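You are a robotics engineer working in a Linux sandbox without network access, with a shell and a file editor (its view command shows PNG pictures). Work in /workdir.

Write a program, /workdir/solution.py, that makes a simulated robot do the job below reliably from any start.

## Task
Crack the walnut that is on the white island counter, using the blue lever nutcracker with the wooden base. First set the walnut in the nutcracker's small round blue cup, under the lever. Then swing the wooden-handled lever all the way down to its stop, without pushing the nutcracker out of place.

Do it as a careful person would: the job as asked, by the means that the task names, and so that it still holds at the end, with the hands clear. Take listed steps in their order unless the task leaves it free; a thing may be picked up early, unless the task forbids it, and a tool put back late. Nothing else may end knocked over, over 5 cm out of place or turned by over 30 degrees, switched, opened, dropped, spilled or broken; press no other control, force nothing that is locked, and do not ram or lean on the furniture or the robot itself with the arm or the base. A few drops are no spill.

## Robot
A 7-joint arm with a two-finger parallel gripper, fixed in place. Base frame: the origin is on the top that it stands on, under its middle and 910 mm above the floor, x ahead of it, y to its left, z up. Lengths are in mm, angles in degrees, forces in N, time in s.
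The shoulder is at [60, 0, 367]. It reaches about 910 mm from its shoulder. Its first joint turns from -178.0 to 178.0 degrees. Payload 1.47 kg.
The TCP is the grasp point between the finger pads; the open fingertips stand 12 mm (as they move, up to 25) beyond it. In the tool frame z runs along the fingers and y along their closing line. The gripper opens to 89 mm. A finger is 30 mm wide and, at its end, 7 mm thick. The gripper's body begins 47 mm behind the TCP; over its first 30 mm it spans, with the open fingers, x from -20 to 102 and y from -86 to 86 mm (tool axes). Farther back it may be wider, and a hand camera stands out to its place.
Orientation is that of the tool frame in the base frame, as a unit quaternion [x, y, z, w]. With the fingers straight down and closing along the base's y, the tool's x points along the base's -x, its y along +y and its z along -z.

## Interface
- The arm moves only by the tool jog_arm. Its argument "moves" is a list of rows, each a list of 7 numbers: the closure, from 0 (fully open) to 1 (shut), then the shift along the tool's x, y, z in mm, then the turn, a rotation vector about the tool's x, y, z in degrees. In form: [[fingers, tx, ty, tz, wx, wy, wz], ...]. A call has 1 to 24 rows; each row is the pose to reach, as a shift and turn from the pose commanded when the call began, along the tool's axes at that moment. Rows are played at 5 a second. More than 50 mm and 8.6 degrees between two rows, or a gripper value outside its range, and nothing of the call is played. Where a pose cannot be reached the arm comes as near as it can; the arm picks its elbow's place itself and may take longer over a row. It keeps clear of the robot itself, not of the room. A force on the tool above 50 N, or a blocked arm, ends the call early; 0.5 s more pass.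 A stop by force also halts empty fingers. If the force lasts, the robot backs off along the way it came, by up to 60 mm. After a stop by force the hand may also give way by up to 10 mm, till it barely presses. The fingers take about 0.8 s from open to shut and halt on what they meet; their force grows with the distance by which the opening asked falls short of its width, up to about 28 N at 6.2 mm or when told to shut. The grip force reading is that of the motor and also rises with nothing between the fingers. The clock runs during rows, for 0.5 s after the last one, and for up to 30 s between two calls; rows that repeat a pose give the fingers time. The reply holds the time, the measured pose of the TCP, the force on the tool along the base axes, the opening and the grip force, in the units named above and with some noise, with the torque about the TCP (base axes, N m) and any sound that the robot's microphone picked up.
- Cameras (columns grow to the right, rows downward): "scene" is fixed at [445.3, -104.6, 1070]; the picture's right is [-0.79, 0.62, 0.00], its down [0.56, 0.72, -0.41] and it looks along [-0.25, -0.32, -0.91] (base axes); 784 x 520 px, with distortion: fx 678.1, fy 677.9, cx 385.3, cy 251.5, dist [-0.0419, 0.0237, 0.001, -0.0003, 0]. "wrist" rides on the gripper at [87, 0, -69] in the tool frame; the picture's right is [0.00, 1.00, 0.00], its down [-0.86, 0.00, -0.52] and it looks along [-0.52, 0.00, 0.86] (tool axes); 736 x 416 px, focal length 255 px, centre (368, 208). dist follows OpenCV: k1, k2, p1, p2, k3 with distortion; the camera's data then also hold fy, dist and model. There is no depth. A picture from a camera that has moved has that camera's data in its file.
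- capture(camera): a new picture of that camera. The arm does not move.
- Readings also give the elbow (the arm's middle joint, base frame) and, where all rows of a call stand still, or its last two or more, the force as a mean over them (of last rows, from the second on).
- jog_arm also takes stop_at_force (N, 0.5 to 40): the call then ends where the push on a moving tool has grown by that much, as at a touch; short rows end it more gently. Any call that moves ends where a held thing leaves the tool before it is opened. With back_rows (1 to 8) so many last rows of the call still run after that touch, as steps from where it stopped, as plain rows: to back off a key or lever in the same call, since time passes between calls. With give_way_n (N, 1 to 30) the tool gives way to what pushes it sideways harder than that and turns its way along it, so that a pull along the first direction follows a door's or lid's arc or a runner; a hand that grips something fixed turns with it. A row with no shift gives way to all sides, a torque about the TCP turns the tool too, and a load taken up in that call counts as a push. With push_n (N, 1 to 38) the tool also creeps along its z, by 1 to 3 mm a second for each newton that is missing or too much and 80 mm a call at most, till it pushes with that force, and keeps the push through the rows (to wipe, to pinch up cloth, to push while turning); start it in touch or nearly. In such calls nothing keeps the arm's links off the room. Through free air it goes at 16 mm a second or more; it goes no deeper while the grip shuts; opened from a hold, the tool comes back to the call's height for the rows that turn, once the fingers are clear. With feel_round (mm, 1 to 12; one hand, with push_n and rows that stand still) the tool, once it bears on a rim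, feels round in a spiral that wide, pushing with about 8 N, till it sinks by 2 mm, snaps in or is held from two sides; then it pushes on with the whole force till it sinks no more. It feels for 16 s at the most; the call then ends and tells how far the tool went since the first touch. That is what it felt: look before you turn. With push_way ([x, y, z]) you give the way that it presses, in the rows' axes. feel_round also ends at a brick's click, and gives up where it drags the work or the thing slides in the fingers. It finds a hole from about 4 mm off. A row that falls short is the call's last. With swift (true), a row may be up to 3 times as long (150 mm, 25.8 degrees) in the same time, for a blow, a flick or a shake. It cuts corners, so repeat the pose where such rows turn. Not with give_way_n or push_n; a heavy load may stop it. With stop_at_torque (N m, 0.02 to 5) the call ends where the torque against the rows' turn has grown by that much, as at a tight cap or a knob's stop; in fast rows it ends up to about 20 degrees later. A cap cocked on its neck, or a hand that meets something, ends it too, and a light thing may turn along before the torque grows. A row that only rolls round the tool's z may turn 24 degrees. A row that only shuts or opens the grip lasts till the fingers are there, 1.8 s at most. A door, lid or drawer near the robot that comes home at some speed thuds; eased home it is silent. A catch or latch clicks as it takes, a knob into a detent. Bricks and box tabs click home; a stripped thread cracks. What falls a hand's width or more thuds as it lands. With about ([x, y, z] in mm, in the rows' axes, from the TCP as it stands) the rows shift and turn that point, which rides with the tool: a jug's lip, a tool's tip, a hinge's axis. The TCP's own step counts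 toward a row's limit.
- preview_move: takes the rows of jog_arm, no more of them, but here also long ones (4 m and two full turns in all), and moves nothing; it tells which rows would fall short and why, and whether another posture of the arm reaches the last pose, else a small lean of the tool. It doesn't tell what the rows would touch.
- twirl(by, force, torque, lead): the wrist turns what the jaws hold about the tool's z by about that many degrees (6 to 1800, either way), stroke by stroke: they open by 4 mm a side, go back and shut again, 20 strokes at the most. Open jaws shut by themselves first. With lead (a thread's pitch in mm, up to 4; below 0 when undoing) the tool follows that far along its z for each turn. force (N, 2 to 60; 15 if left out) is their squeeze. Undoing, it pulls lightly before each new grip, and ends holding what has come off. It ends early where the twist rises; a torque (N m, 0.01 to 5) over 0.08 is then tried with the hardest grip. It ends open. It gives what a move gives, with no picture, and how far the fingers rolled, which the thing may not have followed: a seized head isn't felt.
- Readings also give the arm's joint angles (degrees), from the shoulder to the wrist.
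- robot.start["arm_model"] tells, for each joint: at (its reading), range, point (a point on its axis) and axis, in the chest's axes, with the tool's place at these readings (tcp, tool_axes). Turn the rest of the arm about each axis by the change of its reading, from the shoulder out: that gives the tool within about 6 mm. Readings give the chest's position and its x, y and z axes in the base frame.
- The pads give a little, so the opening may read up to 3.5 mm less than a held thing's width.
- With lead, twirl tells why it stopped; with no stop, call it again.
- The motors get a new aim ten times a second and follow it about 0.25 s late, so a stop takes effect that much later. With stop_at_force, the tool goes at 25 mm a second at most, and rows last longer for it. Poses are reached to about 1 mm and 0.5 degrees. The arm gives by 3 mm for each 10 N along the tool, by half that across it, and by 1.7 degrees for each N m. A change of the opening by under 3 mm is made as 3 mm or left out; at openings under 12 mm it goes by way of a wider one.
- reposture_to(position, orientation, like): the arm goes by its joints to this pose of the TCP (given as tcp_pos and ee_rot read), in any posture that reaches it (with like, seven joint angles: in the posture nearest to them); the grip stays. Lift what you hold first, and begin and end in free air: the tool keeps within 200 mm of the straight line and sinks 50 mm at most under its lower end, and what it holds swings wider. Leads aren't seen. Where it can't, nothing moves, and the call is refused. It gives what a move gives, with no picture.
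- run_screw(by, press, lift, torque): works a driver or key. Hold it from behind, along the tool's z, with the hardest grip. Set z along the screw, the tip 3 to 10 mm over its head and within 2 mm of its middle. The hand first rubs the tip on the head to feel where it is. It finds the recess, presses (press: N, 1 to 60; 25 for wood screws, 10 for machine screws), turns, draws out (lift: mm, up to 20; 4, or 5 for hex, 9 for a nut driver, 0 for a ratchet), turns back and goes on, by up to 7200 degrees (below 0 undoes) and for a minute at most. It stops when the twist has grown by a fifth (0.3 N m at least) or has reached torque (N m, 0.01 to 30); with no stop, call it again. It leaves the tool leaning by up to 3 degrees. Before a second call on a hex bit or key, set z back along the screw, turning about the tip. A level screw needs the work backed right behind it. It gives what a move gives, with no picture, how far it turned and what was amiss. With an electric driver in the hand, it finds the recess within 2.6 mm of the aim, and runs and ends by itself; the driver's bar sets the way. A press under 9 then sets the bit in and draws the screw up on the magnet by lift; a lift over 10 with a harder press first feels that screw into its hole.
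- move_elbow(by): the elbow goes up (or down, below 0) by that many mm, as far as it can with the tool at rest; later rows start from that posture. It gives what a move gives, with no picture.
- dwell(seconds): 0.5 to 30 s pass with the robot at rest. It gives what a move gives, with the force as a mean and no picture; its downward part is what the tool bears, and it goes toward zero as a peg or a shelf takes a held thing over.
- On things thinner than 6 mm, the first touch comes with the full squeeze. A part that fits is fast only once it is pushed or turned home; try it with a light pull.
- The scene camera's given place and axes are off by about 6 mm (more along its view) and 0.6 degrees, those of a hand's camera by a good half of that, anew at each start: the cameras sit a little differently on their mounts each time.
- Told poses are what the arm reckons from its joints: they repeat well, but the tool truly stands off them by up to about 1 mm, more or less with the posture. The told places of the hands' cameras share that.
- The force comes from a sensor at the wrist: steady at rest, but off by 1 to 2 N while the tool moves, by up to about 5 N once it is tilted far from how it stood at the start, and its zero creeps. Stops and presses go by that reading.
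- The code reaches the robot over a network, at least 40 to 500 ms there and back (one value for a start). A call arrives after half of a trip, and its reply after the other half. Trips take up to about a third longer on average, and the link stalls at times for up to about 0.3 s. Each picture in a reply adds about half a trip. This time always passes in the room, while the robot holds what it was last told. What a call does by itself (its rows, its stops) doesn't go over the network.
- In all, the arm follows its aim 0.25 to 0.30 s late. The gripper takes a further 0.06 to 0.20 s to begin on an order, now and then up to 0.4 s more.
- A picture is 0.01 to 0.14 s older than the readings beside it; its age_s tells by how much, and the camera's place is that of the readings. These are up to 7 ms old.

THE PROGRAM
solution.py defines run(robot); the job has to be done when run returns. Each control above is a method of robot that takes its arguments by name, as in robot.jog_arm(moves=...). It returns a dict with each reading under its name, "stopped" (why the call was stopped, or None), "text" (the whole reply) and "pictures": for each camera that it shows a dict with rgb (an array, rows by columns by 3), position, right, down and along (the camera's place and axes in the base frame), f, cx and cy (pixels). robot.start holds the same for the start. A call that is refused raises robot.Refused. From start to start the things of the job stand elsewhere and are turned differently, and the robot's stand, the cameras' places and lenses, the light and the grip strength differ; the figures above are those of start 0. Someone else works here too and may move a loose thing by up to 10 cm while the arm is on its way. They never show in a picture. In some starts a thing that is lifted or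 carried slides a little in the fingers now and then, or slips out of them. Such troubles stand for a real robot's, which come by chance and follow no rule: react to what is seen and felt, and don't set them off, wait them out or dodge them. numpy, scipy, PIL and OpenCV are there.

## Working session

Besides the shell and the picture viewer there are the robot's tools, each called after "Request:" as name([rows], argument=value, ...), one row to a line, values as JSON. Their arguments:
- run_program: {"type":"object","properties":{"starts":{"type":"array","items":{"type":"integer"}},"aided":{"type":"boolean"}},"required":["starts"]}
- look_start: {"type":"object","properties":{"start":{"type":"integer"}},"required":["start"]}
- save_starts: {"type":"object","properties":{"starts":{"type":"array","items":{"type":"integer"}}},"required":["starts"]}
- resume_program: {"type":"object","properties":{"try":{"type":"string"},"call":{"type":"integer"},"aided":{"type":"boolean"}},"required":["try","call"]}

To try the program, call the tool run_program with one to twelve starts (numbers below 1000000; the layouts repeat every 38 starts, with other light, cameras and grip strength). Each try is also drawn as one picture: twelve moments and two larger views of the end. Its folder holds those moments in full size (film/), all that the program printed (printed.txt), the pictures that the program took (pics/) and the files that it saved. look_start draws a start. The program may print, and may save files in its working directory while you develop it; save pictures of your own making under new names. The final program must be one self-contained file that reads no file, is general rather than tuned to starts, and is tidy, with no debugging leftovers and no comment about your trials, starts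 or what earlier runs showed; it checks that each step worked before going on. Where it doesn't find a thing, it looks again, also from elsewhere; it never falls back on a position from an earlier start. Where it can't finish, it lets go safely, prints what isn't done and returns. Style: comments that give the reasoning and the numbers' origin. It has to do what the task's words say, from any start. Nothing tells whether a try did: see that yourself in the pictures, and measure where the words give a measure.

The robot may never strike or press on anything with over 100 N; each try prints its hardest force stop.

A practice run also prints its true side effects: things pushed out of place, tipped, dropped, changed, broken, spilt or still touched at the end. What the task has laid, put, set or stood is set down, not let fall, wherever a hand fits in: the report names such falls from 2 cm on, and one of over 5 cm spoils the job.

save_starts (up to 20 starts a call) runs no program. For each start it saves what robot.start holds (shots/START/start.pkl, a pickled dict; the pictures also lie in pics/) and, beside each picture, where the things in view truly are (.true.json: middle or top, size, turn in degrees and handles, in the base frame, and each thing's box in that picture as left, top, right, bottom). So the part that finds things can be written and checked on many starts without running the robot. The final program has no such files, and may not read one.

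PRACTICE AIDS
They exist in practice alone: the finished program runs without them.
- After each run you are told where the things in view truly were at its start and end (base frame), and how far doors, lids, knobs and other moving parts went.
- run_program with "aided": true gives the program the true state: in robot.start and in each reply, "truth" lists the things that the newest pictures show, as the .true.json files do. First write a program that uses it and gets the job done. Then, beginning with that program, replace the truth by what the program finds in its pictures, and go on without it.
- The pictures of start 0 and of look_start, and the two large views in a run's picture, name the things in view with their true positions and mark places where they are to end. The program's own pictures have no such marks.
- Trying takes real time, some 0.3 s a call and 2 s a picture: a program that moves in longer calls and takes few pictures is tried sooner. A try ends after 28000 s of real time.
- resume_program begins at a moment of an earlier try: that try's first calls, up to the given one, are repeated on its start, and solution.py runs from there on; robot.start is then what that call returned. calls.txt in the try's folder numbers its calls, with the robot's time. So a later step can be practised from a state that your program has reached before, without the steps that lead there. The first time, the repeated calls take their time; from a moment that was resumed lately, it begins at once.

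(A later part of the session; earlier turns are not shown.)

```bash
cd /workdir && sed -n 420,800p solution.py
```

```text
# ---------------------------------------------------------------------------
# Pictures
#
# Colours are judged by "warmth", log(red / blue) less that of the white counter,
# which cancels the light's strength and cast.  The nutcracker's blue has -0.4, its
# board +0.25, its handle and the walnut +0.5.
# ---------------------------------------------------------------------------

EDGE_MARKS = 48     # sought round each outline


def ramp(value, zero, one):
    return np.clip((value - zero) / (one - zero), 0, 1)


class View:
    """One picture with its camera.  `hand` is (TCP, tool axes, opening) for the wrist camera."""

    def __init__(self, picture, hand=None):
        self.picture, self.hand = picture, hand
        self.mount(np.zeros(6))
        colour = np.log(np.asarray(picture["rgb"], np.float32) + 8)     # 8 keeps the dark parts' grain small
        grey = colour.mean(2)
        colour -= np.median(colour[grey >= np.percentile(grey, 70)], axis=0)
        self.light = colour.mean(2)
        self.warmth = cv2.GaussianBlur(colour[..., 0] - colour[..., 2], (0, 0), 0.7)
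        self.redness = cv2.GaussianBlur(colour @ np.float32([1, -2, 1]), (0, 0), 1.5)   # under 0 for yellow-browns
        self.hidden = np.zeros(grey.shape, np.uint8)
        if hand:
            for part in hand_parts(hand[2]):
                if part[:, 0].max() < 70:                           # not the camera itself
                    self.paint(self.hidden, part @ hand[1].T + hand[0])
            self.hidden = cv2.dilate(self.hidden, np.ones((15, 15), np.uint8))
            self.hidden[int(0.9 * len(grey)):] = 1                  # the gripper's body

    def ring(self, middles, radius, count=12):
        """Circles of this radius (mm) that face the camera: how balls there would be outlined."""
        sight = middles - self.position
        across = np.cross(sight, self.axes[1])
        frame = np.stack([across, np.cross(sight, across)], axis=-2)
        frame /= np.linalg.norm(frame, axis=-1, keepdims=True)
        return middles[..., None, :] + circle(0 * UP, radius, count)[:, :2] @ frame

    def mount(self, error):
        """Shift (mm) and turn (degrees) the camera from its told place, along its own axes."""
        told = np.array([self.picture[name] for name in ("right", "down", "along")], float)
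        self.position = np.array(self.picture["position"], float) + error[:3] @ told
        self.axes = turn(error[3:]).T @ told

    def project(self, points):
        p, q = self.picture, (points - self.position) @ self.axes.T
        x, y = np.moveaxis(q[..., :2] / np.maximum(q[..., 2:], 1), -1, 0)
        if p.get("dist") is not None:
            k1, k2, p1, p2, k3 = p["dist"]
            r = np.minimum(x * x + y * y, 1)
            gain = 1 + r * (k1 + r * (k2 + r * k3))
            x, y = (x * gain + 2 * p1 * x * y + p2 * (r + 2 * x * x),
                    y * gain + p1 * (r + 2 * y * y) + 2 * p2 * x * y)
        pixels = np.stack([p["cx"] + p["f"] * x, p["cy"] + p.get("fy", p["f"]) * y], axis=-1)
        return pixels - 0.5     # an array's index names a pixel's middle

    def ground(self):
        """Where each pixel's ray meets the counter's plane (far off, if it rises)."""
        p, (rows, columns) = self.picture, np.indices(self.light.shape)
        x, y = (columns - p["cx"]) / p["f"], (rows - p["cy"]) / p["f"]
        rays = np.stack([x, y, np.ones(x.shape)], axis=-1) @ self.axes
        return self.position + rays * self.position[2] / np.maximum(-rays[..., 2:], 1e-3)

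    def paint(self, mask, points):
        """Fill the outline of a convex thing in a mask."""
        points = points[(points - self.position) @ self.axes[2] > 15]
        if len(points):
            cv2.fillConvexPoly(mask, cv2.convexHull(self.project(points).astype(np.int32)), 1)

    def pixel_size(self, point):
        """In mm, at this point."""
        return (point - self.position) @ self.axes[2] / self.picture["f"]

    def read(self, image, pixels):
        """The image at these pixels; NaN where they are outside or behind the hand."""
        where = np.moveaxis(pixels, -1, 0)[::-1]
        return ndimage.map_coordinates(np.where(self.hidden, np.nan, image), where, order=1, cval=np.nan)

    def at(self, image, points):
        return self.read(image, self.project(points))

    def hull(self, points):
        """The outline of a convex thing in the picture: corners, sides and their outward normals."""
        pixels = self.project(points)
        corners = pixels[cv2.convexHull(pixels.astype(np.float32), returnPoints=False)[:, 0]]
        sides = np.roll(corners, -1, axis=0) - corners
        return corners, sides, sides[:, ::-1] * [1, -1] / np.linalg.norm(sides, axis=1, keepdims=True)

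    def edge_marks(self, points, sign, reach):
        """Pixels on the edge of a convex thing that is warmer (sign 1) or colder (-1) than
        what is behind it, sought within `reach` mm of where it is expected."""
        if ((points - self.position) @ self.axes[2]).min() < 30:
            return np.zeros((0, 2))
        span = max(3.0, reach / self.pixel_size(points.mean(0)))
        corners, sides, normals = self.hull(points)
        lengths = np.linalg.norm(sides, axis=1)
        walk = np.linspace(0, lengths.sum(), EDGE_MARKS, endpoint=False)
        k = np.searchsorted(lengths.cumsum(), walk)
        spots = corners[k] + sides[k] * (1 - (lengths.cumsum()[k] - walk) / lengths[k])[:, None]
        steps = np.arange(-span - 1.5, span + 1.6, 0.25)
        profile = sign * self.read(self.warmth, spots[:, None] + steps[:, None] * normals[k, None])
        drop = np.nan_to_num(profile[:, :-12] - profile[:, 12:], nan=np.inf)        # over 3 pixels
        best = drop.argmax(1)
        good = (0.08 < drop.max(1)) & (drop.max(1) < np.inf) & (0 < best) & (best < drop.shape[1] - 1)
        return (spots + steps[best + 6, None] * normals[k])[good]

    def misfit(self, points, marks):
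        """How far (pixels) the marks lie outside the outline of these points."""
        if not len(marks):
            return np.zeros(0)
        corners, _, normals = self.hull(points)
        return (marks @ normals.T - (corners * normals).sum(1)).max(1)


def mean_seen(values, axis, least=1):
    """Mean of the values that are not NaN; NaN where there are fewer than `least`."""
    count = np.isfinite(values).sum(axis)
    return np.where(count >= least, np.nansum(values, axis) / np.maximum(count, 1), np.nan)


def counter_grid(step, reach=850.0):
    """Points of the counter's plane within the arm's reach."""
    x, y = np.meshgrid(*[np.arange(-reach, reach, step)] * 2, indexing="ij")
    return np.stack([x + SHOULDER[0], y, 0 * x], axis=-1)


# ---------------------------------------------------------------------------
# Finding the nutcracker
# ---------------------------------------------------------------------------

def spot_nutcracker(views):
    """Try every blue spot as the cup, with the board every way round; None if nothing fits."""
    blue = [ramp(view.warmth, -0.05, -0.2) for view in views]
    wood = [ramp(view.warmth, 0.08, 0.16) * ramp(view.light, -1.2, -0.8) for view in views]
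    plain = [ramp(np.abs(view.warmth), 0.16, 0.08) for view in views]

    def share(images, points):
        seen = np.array([view.at(image, points) for view, image in zip(views, images)])
        return mean_seen(mean_seen(seen, 0), -1, points.shape[-2] // 3)

    cups = counter_grid(6).reshape(-1, 3)
    cups = cups[share(blue, cups[:, None] + CUP_FLOOR * UP) > 0.6]
    cup, around = circle(CUP_RIM * UP, 15, 6), circle(BOARD[1][2] * UP, 46, 12)
    fit = np.nan_to_num(share(blue, cups[:, None] + cup) * np.minimum(share(wood, cups[:, None] + around), 0.6))
    options = [Nutcracker(x, y, yaw) for x, y, _ in cups[np.argsort(-fit)[:60]] for yaw in range(0, 360, 4)]
    if not options:
        return None
    lever = Nutcracker.on_lever
    parts = [(blue, cup), (blue, [lever(d) for d in range(0, 140, 20)]),
             (wood, [(u, v, 24) for u in range(50, 205, 30) for v in (-44, 0, 44)]),
             (wood, [lever(d) for d in range(175, 260, 20)]),
             (plain, [(u, v, 8) for u in range(50, 205, 50) for v in (-72, 72)] + [(230, -30, 8), (230, 30, 8)])]
    shares = np.array([share(images, np.array([o.to_base(part) for o in options])) for images, part in parts])
    scores = np.nan_to_num(shares, nan=0.6).prod(0)         # a part out of view counts as a middling match
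    return options[scores.argmax()] if scores.max() > 0.3 else None


def fit_nutcracker(views, guess, mount=None):
    """Fit the outlines of board, cup and handle.  The camera's error on its mount is the same
    in all pictures, so it is fitted too, unless given.  Returns the nutcracker (None if the
    outlines do not match) and that error."""
    ring = circle(0 * UP, 1)[:, [2, 0, 1]] @ turn([0, LEVER_REST, 0])
    parts = [(1, corners(np.add(BOARD[0], 2 * UP), BOARD[1])),      # rounded underneath
             (-1, np.vstack([circle(BOARD[1][2] * UP, CUP_RADIUS - 2, 48), circle(CUP_RIM * UP, CUP_RADIUS, 48)])),
             (1, np.vstack([HANDLE_RADIUS * ring + Nutcracker.on_lever(d) for d in (HANDLE_FROM, HANDLE_TO)]))]
    start = state = np.concatenate([guess.place, np.zeros(6) if mount is None else mount])
    # The mount's spread is the data sheet's; a third of it is taken because neighbouring marks err alike.
    mount_spread = np.array([2, 2.5, 4.5, 0.25, 0.25, 0.25]) * (1 if mount is None else 0.01)
    spread = np.concatenate([(100, 100, 10), mount_spread]) / 3

    def pairs(state):
        cracker = Nutcracker(*state[:3])
        for view in views:
            view.mount(state[3:])
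            for sign, part in parts:
                yield view, sign, cracker.to_base(part)

    def misfits(state):
        return np.concatenate([view.misfit(part, m) for (view, _, part), m in zip(pairs(state), marks)])

    for reach in (14, 8, 4, 4):
        marks = [view.edge_marks(part, sign, reach) for view, sign, part in pairs(state)]
        state = least_squares(lambda s: np.concatenate([misfits(s), (s - start) / spread]), state,
                              loss="soft_l1", f_scale=0.7).x
    close = np.abs(misfits(state)) < 1.5
    matches = close.sum() >= max(EDGE_MARKS / 2 * len(views), len(close) / 2)
    return (Nutcracker(*state[:3]) if matches else None), state[3:]


def cup_is_filled(view, cracker):
    """Whether a good part of the cup's middle shows brown instead of blue; the ram may hide half."""
    spots = cracker.to_base(np.vstack([circle(CUP_RIM * UP, r, 8) for r in (5, 11)]))
    return (view.at(view.warmth, spots) > 0.1).mean() > 0.25


# ---------------------------------------------------------------------------
# Finding the walnut
# ---------------------------------------------------------------------------

def walnut_likeness(view, middles):
    """For each place, the share of directions in which a brown disc of the walnut's size ends.
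    Orange things are warmer than it (over 0.85), the floor's wood is redder."""
    likeness = np.zeros(len(middles))
    brown = (view.at(view.warmth, middles) > 0.2) & (view.at(view.redness, middles) < 0.05)
    inside, outside = (view.at(view.warmth, view.ring(middles[brown], r)) for r in (10, 23))
    ground = np.where(np.isclose(middles[brown, 2:], BOARD[1][2] + NUT_HALF_HEIGHT), 0.25, 0.0)
    ends = ramp(inside, 0.15, 0.25) * ramp(inside - outside, 0.04, 0.14) * ramp(outside - ground, 0.3, 0.15)
    likeness[brown] = np.nan_to_num(mean_seen(ends, -1, 9) * ramp(mean_seen(inside, -1), 1.0, 0.85))
    return likeness


def fit_walnut(views, guess):
    """Fit a ball's outline at the guess's height.  Returns its middle and, for each
    picture, the share of the outline along which an edge lies within 2.5 mm."""
    def middle(state):
        return np.array([*state[:2], guess[2]])

    def outline(view, state):
        return view.ring(middle(state), state[2], 24)

    def misfits(state):
        return [view.misfit(outline(view, state), m) * view.pixel_size(guess) for view, m in zip(views, marks)]

    start = state = np.array([*guess[:2], NUT_RADIUS])
    for reach in (8, 6):
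        marks = [view.edge_marks(outline(view, state), 1, reach) for view in views]
        state = least_squares(lambda s: np.concatenate([*misfits(s), 0.3 * (s - start)]), state, loss="soft_l1",
                              bounds=([-np.inf, -np.inf, NUT_RADIUS - 2.5], [np.inf, np.inf, NUT_RADIUS + 2.5])).x
    return middle(state), np.array([(np.abs(m) < 2.5).sum() / EDGE_MARKS for m in misfits(state)])


def spot_walnut(views, places, least=0.4):
    """The walnut's middle, sought at these places, or None.  Of several pictures two must show
    it.  In full view it matches to 0.85 or more, other round brown things to 0.6."""
    likeness = np.array([walnut_likeness(view, places) for view in views])
    needed = min(2, len(views))
    scores = np.sort(likeness, axis=0)[-needed]
    scores = np.where(scores > 0.6, scores + 0.1 * likeness.sum(0), 0)
    found = []
    while scores.any() and len(found) < 6:
        k = scores.argmax()
        middle, roundness = fit_walnut([v for v, like in zip(views, likeness[:, k]) if like > 0.6], places[k])
        found.append((np.sort(roundness)[-needed] * np.sort(likeness[:, k])[-needed], middle))
        scores[np.linalg.norm(places - places[k], axis=1) < 25] = 0
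    quality, middle = max(found, key=lambda entry: entry[0], default=(0, None))
    return middle if quality > least else None


def resting_places(cracker):
    """Where the walnut's middle can be: over the counter, the board or the cup's floor."""
    places = counter_grid(4, 750).reshape(-1, 3)
    local = cracker.to_local(places)
    places[to_box(local + UP, *BOARD) < 0, 2] = BOARD[1][2]
    places[np.linalg.norm(local, axis=1) < CUP_RADIUS, 2] = CUP_FLOOR
    by_the_post = (local[:, 0] < -CUP_RADIUS / 2) & (to_box(local + UP, *BOARD) < NUT_RADIUS)
    return places[~by_the_post] + NUT_HALF_HEIGHT * UP


# ---------------------------------------------------------------------------
# Mapping the other things on the counter
# ---------------------------------------------------------------------------

CELL = 6.0          # of the map; a drinking glass's rim shows about this wide


def bare_counter(view):
    """Pixels of wide, pale, colourless areas without edges.  The marble's veins and the
    grain change the light by under 1.8 % a pixel; outlines of glass and china by more."""
    slope = ndimage.gaussian_gradient_magnitude(view.light, 1.2)
    bare = (slope < 0.018) & (np.abs(ndimage.gaussian_filter(view.warmth, 1.5)) < 0.13) & (view.light > -0.6)
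    labels, _ = ndimage.label(ndimage.binary_erosion(bare, border_value=1))
    return (labels > 0) & (np.bincount(labels.ravel())[labels] > 2000)      # a glass's mouth is smaller


def counter_top(views, bare, grid):
    """Which points of the grid are on the island: the hull of those that mostly look bare."""
    share = mean_seen(np.array([view.at(mask.astype(float), grid) for view, mask in zip(views, bare)]), 0, 2)
    labels, _ = ndimage.label(share > 0.7)
    cells = np.argwhere(labels == np.bincount(labels[labels > 0], minlength=1).argmax())
    hull = cv2.convexHull(cells[:, ::-1].astype(np.int32))
    return cv2.fillConvexPoly(np.zeros(labels.shape, np.uint8), hull, 1) > 0


class Clutter:
    """The space over the counter, carved by the pictures: a cell is free if any of them shows
    bare counter through it, and taken if three or more show an unknown thing there."""

    LEVELS = 50     # 300 mm; the hand travels higher than that where it has not looked

    def __init__(self, views, cracker, nut):
        bare, grid = [bare_counter(view) for view in views], counter_grid(CELL)
        self.corner, top = grid[0, 0], counter_top(views, bare, grid)

        # Shadows have edges too: the stand's reaches 25 mm out, the walnut's 15 mm.
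        lit = ((to_box(grid + STAND_PLATE[0][2] * UP, *STAND_PLATE) > 25)
               & (np.linalg.norm(grid - nut * [1, 1, 0], axis=-1) > NUT_RADIUS + 15))
        cells = np.argwhere((top & lit)[..., None] & (np.arange(self.LEVELS) >= 2))
        votes = np.zeros(len(cells))
        for view, mask in zip(views, bare):
            known = np.zeros(mask.shape, np.uint8)
            for part in [*cracker.outlines(), *stand_outlines(), view.ring(nut, NUT_RADIUS)]:
                view.paint(known, part)
            behind = np.moveaxis((view.ground() - self.corner)[..., :2] / CELL, -1, 0)
            unknown = ndimage.map_coordinates(top, behind, order=0) & ~ndimage.binary_dilation(known, iterations=5)
            evidence = np.where(view.hidden, 0, np.where(mask, -len(views), unknown))
            votes += ndimage.map_coordinates(evidence, view.project(self.corner + CELL * cells).T[::-1], order=0)
            cells, votes = cells[votes >= 0], votes[votes >= 0]
        taken = np.zeros((*top.shape, self.LEVELS), bool)
        taken[tuple(cells[votes >= 3].T)] = True

        # A glass shows only its rim, up to 120 mm high, so what is that low counts as solid down
        # to the counter.  Specks, and lumps that float higher, are chance overlaps of other things.
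        rim = int(120 / CELL)
        labels, _ = ndimage.label(taken, np.ones((3, 3, 3)))
        sizes = np.bincount(labels.ravel())
        taken &= ((sizes >= 40) & np.isin(np.arange(len(sizes)), labels[..., :rim]))[labels]
        taken[..., rim::-1] = np.logical_or.accumulate(taken[..., rim::-1], axis=-1)
        self.field = np.full(taken.shape, 1000.0)
        if taken.any():     # outlines are blurred, so things end half a cell inside the taken space
            depth = ndimage.distance_transform_cdt(taken) - taken
            self.field = CELL * (ndimage.distance_transform_edt(~taken) - depth + 0.5)

    def distance(self, points):
        within = ndimage.map_coordinates(self.field, ((points - self.corner) / CELL).T, order=1, mode="nearest")
        return np.maximum(within, points[:, 2] - CELL * self.LEVELS)


# ---------------------------------------------------------------------------
# Planning
#
# The cup lies under the raised lever, so the hand has to come in leaning far over
# with its camera on top.  That takes the last joint close to one of its two ends.
# `side` (+1 or -1) says which: the hand turns that way from the arm's own heading
# to pick the walnut, and keeps to that side from then on.
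# ---------------------------------------------------------------------------

AMPLE = 20.0        # a gap that covers the errors of the cameras and of the shapes above
LEAN = 55.0         # of a grasp; near the placing lean, so the walnut arrives lying flat


class Room:
    """Everything that the hand has to keep clear of."""

    def __init__(self, cracker, clutter):
        self.cracker, self.clutter = cracker, clutter

    def gaps(self, poses, hand):
        """The least gap that hand and wrist leave at each of the poses.  The counter's height is
        known exactly, so 4 mm above it are as good as 20 beside a thing.  Things other than the
        nutcracker are only roughly known and count as half as far from the hand."""
        points = np.vstack([hand @ axes_of(pose).T + pose[:3] for pose in poses])
        balls = np.vstack([wrist_balls(pose) for pose in poses])
        by_hand = [to_robot(points), self.cracker.distance(points), self.clutter(points) / 2, 5 * points[:, 2]]
        by_wrist = [to_robot(balls), self.cracker.distance(balls), self.clutter(balls), balls[:, 2]]
        by_hand, by_wrist = (np.min(gaps, axis=0).reshape(len(poses), -1).min(1) for gaps in (by_hand, by_wrist))
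        return np.minimum(by_hand, by_wrist - WRIST_RADIUS)


def lifted(grasp):
    return shifted(backed_off(grasp, 45), 5 * UP)


def grasps(room, nut):
    """Poses that can take the walnut, best first: room round the hand counts most, then a
    lean near LEAN, then a heading across the arm, where its wrist has the most play.  Last come
    those in which the fingertips, and only they, may brush a thing, by one cell of the map at most."""
    hand, ranked = hand_points(PICK_OPENING), []
    behind_tips = hand[hand[:, 2] < fingertip(PICK_OPENING) - 12]
    for lean in (LEAN, 60, 65, 45, 35, 20, 10, 0):
        for turned in (side * t for side in (1, -1) for t in range(50, 245, 5)):
            pose = holding(nut, bearing(nut) + turned, lean)
            if abs(turned + wrap(bearing(nut) - bearing(backed_off(pose, WRIST_BACK)))) > 205:
                continue        # beyond the last joint's range
            [gap] = room.gaps([pose], hand)
```

```bash
cd /workdir && sed -n 800,1200p solution.py
```

```text
            [gap] = room.gaps([pose], hand)
            clear = gap > 0
            if -CELL / 2 < gap <= 0:
                [gap] = room.gaps([pose], behind_tips)
            if gap > 0:
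                way_in_and_out = [backed_off(pose, d) for d in (20, 35, 50, 70, 100)] + [lifted(pose)]
                gap = min(gap, AMPLE, *room.gaps(way_in_and_out, hand))
            if gap > 0:
                ranked.append((clear, gap - abs(lean - LEAN) / 8 - abs(abs(turned) - 80) / 40, pose))
    return [pose for _, _, pose in sorted(ranked, key=lambda entry: entry[:2], reverse=True)]


def elbow_ahead(pose):
    """How far the elbow stands out from the first joint's axis, towards the wrist.
    At 52 mm the upper arm is upright and joints 1 and 3 line up; an arm that comes
    down from there twists round until they reach their ends."""
    wrist = wrist_joint(pose)
    return (elbow_over(wrist) - SHOULDER) @ direction(bearing(wrist))


def routes(room, start, goal, side, hand, keep_low):
    """Clear ways from start to goal, shortest first: straight, or by one or two poses in
    between.  With keep_low, height counts as length: a walnut that slips must not fall far."""
    middle = bearing((start + goal) / 2)
    low = ((65, 50), (65, 80), (65, 110), (90, 80), (130, 80)) if keep_low else ((65, 80), (130, 80))
    levels = [(r, z, turned, LEAN) for r in (240, 290, 340) for z, turned in low]   # radius, height, turned, lean
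    levels += [(r, z, 110, LEAN) for r in (300, 380, 460) for z in (220, 370)] + [(580, 400, 80, 0)]
    stops = [start, goal] + [around_robot(middle + a, r, z, side * turned, lean)
                             for a in (-30, -15, 0, 15, 30) for r, z, turned, lean in levels]
    stops += [shifted(pose, min(up, 400 - pose[2]) * UP) for pose in (start, goal) for up in (120, 300)]
    end_gaps = room.gaps([start, goal], hand)
    if end_gaps[1] < 0:
        return

    @functools.cache
    def leg(i, j):
        """The elbow's least distance ahead on a leg; minus infinity if the leg is not clear.
        Near a tight start or goal a smaller gap has to do; it widens by 1 mm in 12."""
        path = np.array(sample_path([stops[i], stops[j]], 20, 8))
        from_ends = np.linalg.norm(path[:, None] - [start, goal], axis=-1)
        needed = np.minimum(0.75 * AMPLE, (end_gaps - 2 + from_ends / 12).min(1))
        return min(map(elbow_ahead, path)) if (room.gaps(path, hand) >= needed).all() else -np.inf

    @functools.cache
    def length(i, j):
        step = stops[j] - stops[i]
        return np.linalg.norm(step[:3]) + np.linalg.norm(step[3:]) + (5 * stops[j][2] if keep_low else 0)

    hubs = range(2, len(stops))
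    ways = [(0, 1)] + [(0, i, 1) for i in hubs] + [(0, i, j, 1) for i in hubs for j in hubs if i != j]
    ways.sort(key=lambda way: sum(map(length, way, way[1:])))
    for ahead in (100, 60, 20, -1000):
        ahead = min(ahead, elbow_ahead(start) - 10, elbow_ahead(goal) - 10)
        for way in list(ways):
            if all(leg(*pair) >= ahead for pair in (way[:2], way[-2:], *zip(way, way[1:]))):
                ways.remove(way)
                yield [stops[i] for i in way[1:]]


# ---------------------------------------------------------------------------
# The job
# ---------------------------------------------------------------------------

# Survey poses: azimuth from the nutcracker's, radius, turn from the arm's heading, lean.  The
# first five look in towards the robot, the others outwards, so that nothing hides in all of them.
SURVEY = [(a, 400, 0, 15) for a in (-60, -30, 0, 30, 60)] + [(a, 280, -160, 10) for a in (54, 18, -18, -54)]
SURVEY_HEIGHT = 400.0           # 100 mm over the raised handle
SQUEEZE = 15.0                  # an opening far enough under the walnut's width for the full grip
OVER_RIM = 62.0                 # the walnut's middle on its way in: 8 mm of air under it
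PRESS_AT = 235.0                # along the lever: 30 mm from the handle's end


def at_cup(cracker, side, back=0.0):
    """The walnut held over the cup, or `back` before it.  This heading, lean and roll leave the
    widest gap between the shapes above: the hand passes under the lever, its camera beside it."""
    point = cracker.origin + back * direction(cracker.yaw + side * 14) + OVER_RIM * UP
    return holding(point, cracker.facing + side * 14, 68, side * 15)


def on_handle(cracker, side, slope, follow, above=0.0):
    """The shut fingertips across the handle, leaning by the share `follow` of the lever's slope."""
    point = cracker.to_base(cracker.on_lever(PRESS_AT, HANDLE_RADIUS + above, slope))
    return holding(point, cracker.facing, -follow * max(slope, 0), -90 * side, fingertip(0) * UP)


class Job:
    def __init__(self, robot):
        self.robot, self.arm, self.kinematics = robot, Arm(robot), Kinematics(robot.start)
        self.mount = np.zeros(6)    # the wrist camera's error
        self.room = None
        self.side = 0               # 0 while the hand is up, clear of everything
        self.blocked = []           # grasps that ran into something

    # Looking

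    def look(self):
        picture = self.robot.capture(camera="wrist")["pictures"]["wrist"]
        view = View(picture, (*self.arm.measured(), self.arm.width()))
        view.mount(self.mount)
        return view

    def go_home(self):
        home = around_robot(bearing(self.arm.pose), 400, 420)
        self.arm.swing(home)
        self.arm.reposture(home)

    def survey(self):
        """Find the nutcracker, the walnut and what else stands round them; returns the walnut."""
        self.go_home()
        ahead = bearing(self.room.cracker.origin if self.room else self.arm.pose)
        cracker, views = None, []
        for offset in (0, -35, 35, -70, 70, -105, 105):
            rise = 80 if views else 0       # a second round looks from higher up as well
            if not self.arm.swing(around_robot(ahead + offset, 400, SURVEY_HEIGHT + 60, lean=15)):
                continue
            guess = spot_nutcracker([self.look()]) or cracker
            if guess is None:
                continue
            middle = ahead + offset if views else bearing(guess.origin)
            poses = [around_robot(middle + a, r, SURVEY_HEIGHT + rise, turned, lean) for a, r, turned, lean in SURVEY]
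            views = [self.look() for pose in poses if self.arm.swing(pose)]
            self.go_home()
            cracker, mount = fit_nutcracker(views, spot_nutcracker(views) or guess)
            nut = spot_walnut(views, resting_places(cracker)) if cracker else None
            if nut is not None:
                self.mount, self.room = mount, Room(cracker, Clutter(views, cracker, nut).distance)
                return nut
        raise Unfinished("the walnut was not found" if cracker else "the nutcracker was not found")

    def walnut_near(self, expected):
        """Where a new picture shows the walnut: as expected, or clearly somewhere near; else None."""
        views, places = [self.look()], resting_places(self.room.cracker)
        away = np.linalg.norm((places - expected)[:, :2], axis=1)
        nut = spot_walnut(views, places[away < 12])
        return nut if nut is not None else spot_walnut(views, places[away < 130], least=0.7)

    def cracker_in_place(self, view):
        """Whether the nutcracker stands where the survey found it; one picture tells that to 5 mm."""
        seen, _ = fit_nutcracker([view], self.room.cracker, self.mount)
        return seen is not None and (np.abs(seen.place - self.room.cracker.place) < (10, 10, 3)).all()

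    # Moving

    def ways(self, start, joints, goal, side, opening, then=(), carrying=False):
        """Clear routes that the arm can follow, each with the joint angles after `then`."""
        for way in itertools.islice(routes(self.room, start, goal, side, hand_points(opening)[::2], carrying), 20):
            end = self.kinematics.play(joints, [start, *way, *then])
            if end is not None:
                yield way, end

    def travel(self, goal, then=(), carrying=False):
        """Go to the goal in such a way that the poses `then` can follow."""
        arm = self.arm
        for way, _ in self.ways(arm.pose, arm.joints(), goal, self.side, arm.width(), then, carrying):
            if arm.can_follow([*way, *then]):
                return arm.follow(way, step=25 if carrying else 35)
        return False

    def withdraw(self):
        """Bring the hand up, clear of everything."""
        if self.side:
            goals = (around_robot(bearing(self.arm.pose), r, 400, self.side * 80) for r in (580, 480))
            if not any(self.travel(goal) for goal in goals):
                raise Unfinished("the hand has no clear way up")
            self.side = 0
            self.go_home()

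    def stretch_out(self):
        """From far out the elbow stays on top as the hand comes down."""
        if not self.side:
            self.arm.swing(around_robot(bearing(self.arm.pose), 580, 400))

    # The walnut

    def holds_walnut(self):
        """It is 30 to 38 mm across, and the opening may read 3.5 mm less."""
        return self.arm.opening == SQUEEZE and 25 < self.arm.width() < 42

    def approach(self, nut):
        """Go to 100 mm before the best grasp from which the walnut can also be brought to the cup."""
        arm, cracker = self.arm, self.room.cracker
        options = [g for g in grasps(self.room, nut) if all(np.abs(g - bad).max() > 12 for bad in self.blocked)]
        for _ in range(2):      # from where the hand is, then from high up
            self.stretch_out()
            for grasp in options[:20]:
                side = np.sign(grasp[3] - bearing(nut))
                if self.side == -side:
                    continue
                then = [grasp, lifted(grasp)]
                for way, joints in itertools.islice(
                        self.ways(arm.pose, arm.joints(), backed_off(grasp, 100), side, PICK_OPENING, then), 2):
                    onward = self.ways(lifted(grasp), joints, at_cup(cracker, side, 130), side, 2 * NUT_RADIUS,
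                                       [at_cup(cracker, side)], carrying=True)
                    if any(onward) and arm.can_follow([*way, *then]):
                        self.side = side
                        return grasp if arm.follow(way) else None
            if not self.side:
                break
            self.withdraw()
        raise Unfinished("the hand cannot get at the walnut where it lies")

    def pick(self, nut):
        """Try to take the walnut.  If that fails, returns where it is seen now, or None."""
        arm = self.arm
        arm.set_opening(PICK_OPENING)
        grasp = self.approach(nut)
        if grasp is None:
            return None
        for next_stop in (35, 0):       # look before each step in: the walnut may have been moved
            seen = self.walnut_near(nut)
            if seen is None or np.linalg.norm(seen - nut) > 8:
                break
            grasp, nut = shifted(grasp, seen - nut), seen
            if not arm.follow([shifted(backed_off(grasp, next_stop), -arm.lag())], step=10, stop_at_force=5):
                self.blocked.append(grasp)
                break
        else:
            arm.set_opening(SQUEEZE)
            if self.holds_walnut():
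                arm.follow([lifted(grasp)], step=15)
            if self.holds_walnut():
                return None
            arm.set_opening(PICK_OPENING)
        arm.follow([backed_off(grasp, 100)], step=20)
        return self.walnut_near(nut)

    def set_down(self, floor):
        """Lower the held walnut until it or a finger touches, let go and draw the fingers away."""
        arm = self.arm
        height = (arm.pose[:3] + axes_of(arm.pose) @ GRIP)[2] - (floor + NUT_HALF_HEIGHT)
        arm.follow([shifted(arm.pose, -(height + 3) * UP)], step=2, stop_at_force=4)
        arm.follow([shifted(arm.pose, 1.5 * UP)])       # takes the load off the fingers
        arm.set_opening(arm.width() + 9)
        arm.follow([shifted(arm.pose, 8 * UP), shifted(backed_off(arm.pose, 50), 8 * UP)], step=8)

    def place(self):
        """Bring the held walnut to the cup.  Returns where it is seen afterwards, or None."""
        arm, side, cracker = self.arm, self.side, self.room.cracker
        before, close, over = (at_cup(cracker, side, back) for back in (130, 45, 0))
        if (self.travel(before, [over], carrying=True) and self.holds_walnut() and self.cracker_in_place(self.look())
                and arm.follow([close], step=20) and self.holds_walnut()):
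            if arm.follow([shifted(over, -arm.lag())], step=10, stop_at_force=5):
                self.centre_over(cracker)
                self.set_down(CUP_FLOOR)
            arm.follow([before], step=20)
            if not self.holds_walnut():
                return self.walnut_near(cracker.origin)
        if self.holds_walnut():
            self.set_down(0)
        return None

    def centre_over(self, cracker):
        """The fingers centre the walnut sideways; how far out it sits in them is seen against the cup."""
        middle, [match] = fit_walnut([self.look()], cracker.origin + OVER_RIM * UP)
        ahead = direction(self.arm.pose[3])
        if match > 0.2:     # the fingers hide its sides
            short = np.clip((cracker.origin - middle) @ ahead, -8, 8)
            self.arm.follow([shifted(self.arm.pose, short * ahead)], step=4)

    # The lever

    def go_over_handle(self):
        """Returns the share of the lever's slope that the hand can follow within its reach."""
        cracker = self.room.cracker
        self.arm.set_opening(0)
        for _ in range(2):      # from where the hand is, then from high up
            self.stretch_out()
            self.side = self.side or 1
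            for follow in (0.6, 0.45, 0.3, 0.15):
                top, *stroke = [on_handle(cracker, self.side, slope, follow, above)
                                for slope, above in ((LEVER_REST, 40), (35, 0), (15, 0), (LEVER_STOP - 2, 0))]
                in_reach = np.linalg.norm(wrist_joint(top) - SHOULDER) < UPPER_ARM + FOREARM - 20
                if in_reach and self.travel(top, stroke):
                    return follow
            self.withdraw()
        raise Unfinished("the walnut is in the cup, but the hand cannot get to the lever")

    def stroke(self, follow, most):
        """Push the lever down until it is on its stop or takes `most` N, and let it up again.
        True if it was on its stop."""
        arm, cracker = self.arm, self.room.cracker

        def pose(slope, above=0.0):
            return on_handle(cracker, self.side, slope, follow, above)

        def push():
            return arm.reply["ft_force"][2]

        # The ram meets the walnut at a slope of 3 degrees, or 12 if that stands on end.  From there
        # on, arm and lever yield so that the push grows by up to 11 N for each degree asked.
        slope, last = 14.0, LEVER_STOP - 1.5
        moving = arm.follow([pose(s) for s in np.linspace(LEVER_REST + 2, slope, 12)], step=20, loaded=True)
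        while moving and push() < most and slope > last:
            slope = max(last, slope - min(3, (most + 5 - push()) / 11))
            moving = arm.follow([pose(slope)] * 2, step=2.5 if slope > LEVER_STOP + 1 else 1.2, loaded=True)

        # The fingertips' height tells the lever's slope to half a degree; its spring takes only 2 N.
        height = arm.measured()[0][2] - fingertip(0) - HANDLE_RADIUS - HINGE[2]
        reached, bearing_on = np.degrees(np.arcsin(height / PRESS_AT)), push() > 8
        arm.follow([pose(s) for s in np.linspace(reached + 2, LEVER_REST + 2, 14)] + [pose(LEVER_REST, 40)],
                   step=20, loaded=True)
        return bearing_on and reached < LEVER_STOP + 1

    def crack(self):
        """True once the lever has been on its stop with the walnut under it."""
        follow, cracker = self.go_over_handle(), self.room.cracker
        view = self.look()
        if not (self.cracker_in_place(view) and cup_is_filled(view, cracker)):
            return False
        # The shell breaks under the first stroke and collapses when the lever lets off, so it takes
        # a second one to reach the stop.  The pushes stay under the 50 N at which the arm gives up.
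        if not any(self.stroke(follow, most) for most in (34, 34, 42, 42)):
            raise Unfinished("the walnut is in the cup, but the lever did not go down to its stop")
        view = self.look()
        if not self.cracker_in_place(view):
            print("The nutcracker is not seen in its old place.")
            return True
        return cup_is_filled(view, cracker)

    def do(self):
        nut = None
        for _ in range(12):
            if nut is None:
                self.withdraw()
                nut = self.survey()
            if np.linalg.norm((nut - self.room.cracker.origin)[:2]) > CUP_RADIUS / 2:
                nut = self.pick(nut)
                if self.holds_walnut():
                    nut = self.place()
            elif self.crack():
                return
            else:
                nut = None
        raise Unfinished("the walnut would not stay in the hand or the cup")

    def finish(self):
        if self.holds_walnut():
            self.set_down(0)
        self.withdraw()


def run(robot):
    job = Job(robot)
    try:
        job.do()
        print("The walnut is cracked: the lever has been down to its stop.")
    except (Unfinished, robot.Refused) as reason:
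        print(f"Not done, the walnut is not cracked: {reason}.")
    try:
        job.finish()
    except (Unfinished, robot.Refused) as reason:
        print(f"The hand stays where it is: {reason}.")
```

```bash
cd /workdir && cat t34.py; echo ------; cat t18.py; echo ------; cat t25.py; echo -----; cat t30.py; echo ----; cat t31.py; echo ---; cat rl2.py; ls runs | tail -8
```

```text
import re,glob,pickle,numpy as np,sys
from solution import *
from devtruth import layout,known_clutter
K=Kinematics(pickle.load(open('shots/0/start.pkl','rb')))
unit=lambda v:v/np.linalg.norm(v)
def fa(w):
    t=(elbow_over(w)-w)/FOREARM; o=w-SHOULDER; return unit(342.5*t+77.5*unit(o-t*(o@t)))
def approx(pose,it):
    z=axes_of(pose)[:,2]; end=pose[:3]-z*247; j=end+40*(UP-direction(bearing(end)))
    for _ in range(it): f=fa(j); j=end+76*unit(f-z*(f@z))
    return end,z,j,fa(j)
def balls(end,z,j,f):
    a=np.cross(j-end,z)/76
    return np.array([end+32*z,end,j,j+48*a,j+40*a+65*f,j+70*f,j+140*f])
rows=[]
for r in sorted(glob.glob('runs/02[578]_*')):
    s=int(r.split('start')[1]); N,_,_=layout(s); N=Nutcracker(*N.place); kc=known_clutter(N)
    for l in open(r+'/dbg.txt'):
        if not l.startswith('   at'): continue
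        g=[np.array(x.replace(',',' ').split(),float) for x in re.findall(r'\[([^\]]*)\]',l)]
        pose=np.concatenate([g[0],g[2]]); q=g[3]; tcp,tool,P,A=K.forward(q); z=tool[:,2]; B=balls(tcp-247*z,z,P[5],-A[4])
        d=np.array([N.distance(B),kc(B),to_robot(B),B[:,2]])-40
        rows.append((d.min(),s,pose.round(),q,d.min(1).round(),d.min(0).argmin(),[np.linalg.norm(balls(*approx(pose,it))-B,axis=1).max().round() for it in (1,2)]))
rows.sort(key=lambda r:r[0])
seen=set()
for r in rows[:70]:
    if r[1] in seen: continue
    seen.add(r[1]); print(r[1:])
low=[r for r in rows if r[2][2]<330]
for k in (0,1): print(np.percentile([r[-1][k] for r in low],[50,75,90,97,100]))
------
import sys,time,pickle,numpy as np,solution as S
from solution import *
from devtruth import layout,known_clutter
S.DBG=lambda *a:None
st=pickle.load(open('shots/0/start.pkl','rb')); K=Kinematics(st)
class A:
    def __init__(s,b):
        s.pose=around_robot(b,400,420); s.q=np.array([b,-15.3,0,117.5,0,78,0.]); s.opening=52; s.log=[]
    def joints(s): return s.q
    def width(s): return s.opening
    def set_opening(s,o): s.opening=o
    def can_follow(s,p): return True
    def follow(s,p,**k):
        q=K.play(s.q,[s.pose,*p])
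        if q is None: s.log.append('X'); return False
        s.q,s.pose=q,p[-1]; s.log.append('%d(z%d J3 %d J7 %d)'%(len(p),max(x[2] for x in p),q[2],q[6])); return True
    def swing(s,p): return s.follow([p])
    def reposture(s,p): s.pose=p; s.q=np.array([bearing(p),-15.3,0,117.5,0,78,0.]); s.log.append('R')
def trial(s,w=None):
    N,w0,_=layout(s); N=Nutcracker(*N.place); w=w0 if w is None else w
    if w is None: return
    j=Job.__new__(Job); j.arm=A(bearing(N.origin)-54); j.kinematics=K; j.side=0; j.blocked=[]; j.room=Room(N,known_clutter(N))
    t=time.time()
    try:
        g=j.approach(w); j.arm.log.append('[g %d %d]'%(g[3]-bearing(w),g[4])); j.arm.follow([g,lifted(g)]); j.arm.opening=34
        ok=j.travel(at_cup(N,j.side,130),[at_cup(N,j.side)],True); j.arm.follow([at_cup(N,j.side),at_cup(N,j.side,130)])
        f=j.go_over_handle(); j.arm.log.append('f%.2f'%f); j.withdraw()
    except Unfinished as e: j.arm.log.append('FAIL '+str(e))
    print(s,w[:2].round(),'%.0fs'%(time.time()-t),' '.join(j.arm.log[1:]),flush=True)
if __name__=='__main__':
    for s in range(int(sys.argv[1]),38,2): trial(s)
------
import sys
from t22 import *
l=int(sys.argv[1]); R=room_of(l); N=R.cracker
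for v in (100,73,40,20,0,-20,-40,-73,-100):
    line=''
    for u in (0,25,48,60,80,110,150,190,228,250):
        on=abs(v)<54 and u<209
        if np.hypot(u,v)<46: line+='    .   '; continue
        w=N.to_base([u,v,39 if on else 15])
        j=Job.__new__(Job); j.arm=A(bearing(R.cracker.origin)-54); j.kinematics=K; j.side=0; j.blocked=[]; j.room=R
        try: g=j.approach(w); line+='%5d/%2d'%(g[3]-bearing(w),R.gaps([g],hand_points(52))[0])
        except Unfinished: line+=' FAIL%3d'%len(grasps(R,w))
    print('%5d'%v,line,flush=True)
-----
from t27 import *
l=sys.argv[1]
if l=='87': p,C=pickle.load(open('/tmp/room87.pkl','rb')); R=Room(Nutcracker(*p),C.distance)
else: R=room_of(int(l))
N=R.cracker; tc=true_clutter(N); H=hand_points(52)
for y in (60,40,25,10,-3,-15):
    line=''
    for x in (155,170,185,196,215):
        w=np.array([x,y,15.])
        if tc(w[None])[0]<19: line+='%24s'%'.'; continue
        j=Job.__new__(Job); j.arm=A(bearing(R.cracker.origin)-54); j.kinematics=K; j.side=0; j.blocked=[]; j.room=R
        try:
            g=j.approach(w); P=np.vstack([H@axes_of(q).T+q[:3] for q in [backed_off(g,d) for d in range(0,100,10)]+sample_path([g,lifted(g)],10,5)])
            line+='%5d/%2d m%3d t%3d r%3d |'%(g[3]-bearing(w),g[4],R.gaps([g],H)[0],tc(P).min(),to_robot(P).min())
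        except Unfinished: line+='%22s |'%('FAIL %d'%len(grasps(R,w)))
    print('%4d'%y,line,flush=True)
----
"""Per try: the low wrist pictures in order, and the cup before and after the strokes."""
import sys,glob,re,numpy as np,cv2
from util import load
from solution import View
from devtruth import layout
def crop(f,P,mm=60,size=150):
    p=load(f); v=View(p); c=v.project(P); h=max(8,int(mm/v.pixel_size(P)))
    return cv2.resize(cv2.getRectSubPix(p['rgb'][...,::-1].copy(),(2*h,2*h),tuple(map(float,c))),(size,size),interpolation=cv2.INTER_CUBIC)
runs=sys.argv[1:]; tiles=[]
for r in runs:
    s=int(r.split('start')[1]); N,_,_=layout(s); F=sorted(glob.glob(r+'/pics/*wrist.png'))
    a,b=crop(F[-2],N.origin+[0,0,42],45),crop(F[-1],N.origin+[0,0,42],45); cv2.putText(a,str(s),(3,16),0,.55,(0,0,255),2); tiles.append(np.hstack([a,b,np.zeros((150,6,3),np.uint8)]))
    print(s,''.join('S' if load(f)['position'][2]>380 else 'l' for f in F))
while len(tiles)%4: tiles.append(0*tiles[0])
cv2.imwrite('/tmp/cups.png',np.vstack([np.hstack(tiles[i:i+4]) for i in range(0,len(tiles),4)]))
---
"""Reload the views of a try without log."""
import glob,numpy as np,pickle
from solution import *
from util import load
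CAM=np.array([[0,1,0],[-0.857,0,-0.515],[-0.515,0,0.857]])
def view(f,width=88.8):
    p=load(f); A=np.array([p['right'],p['down'],p['along']]); tool=A.T@CAM
    return View(p,(p['position']-tool@[87,0,-69],tool,width))
def world(run,idx=slice(2,11)):
    V=[view(f) for f in sorted(glob.glob(run+'/pics/*wrist.png'))[idx]]
    N,m=fit_nutcracker(V,spot_nutcracker(V)); nut=spot_walnut(V,resting_places(N)); return V,N,m,nut,Clutter(V,N,nut)
032_start93
032_start94
032_start95
032_start96
032_start97
032_start98
032_start99
033_start92
```

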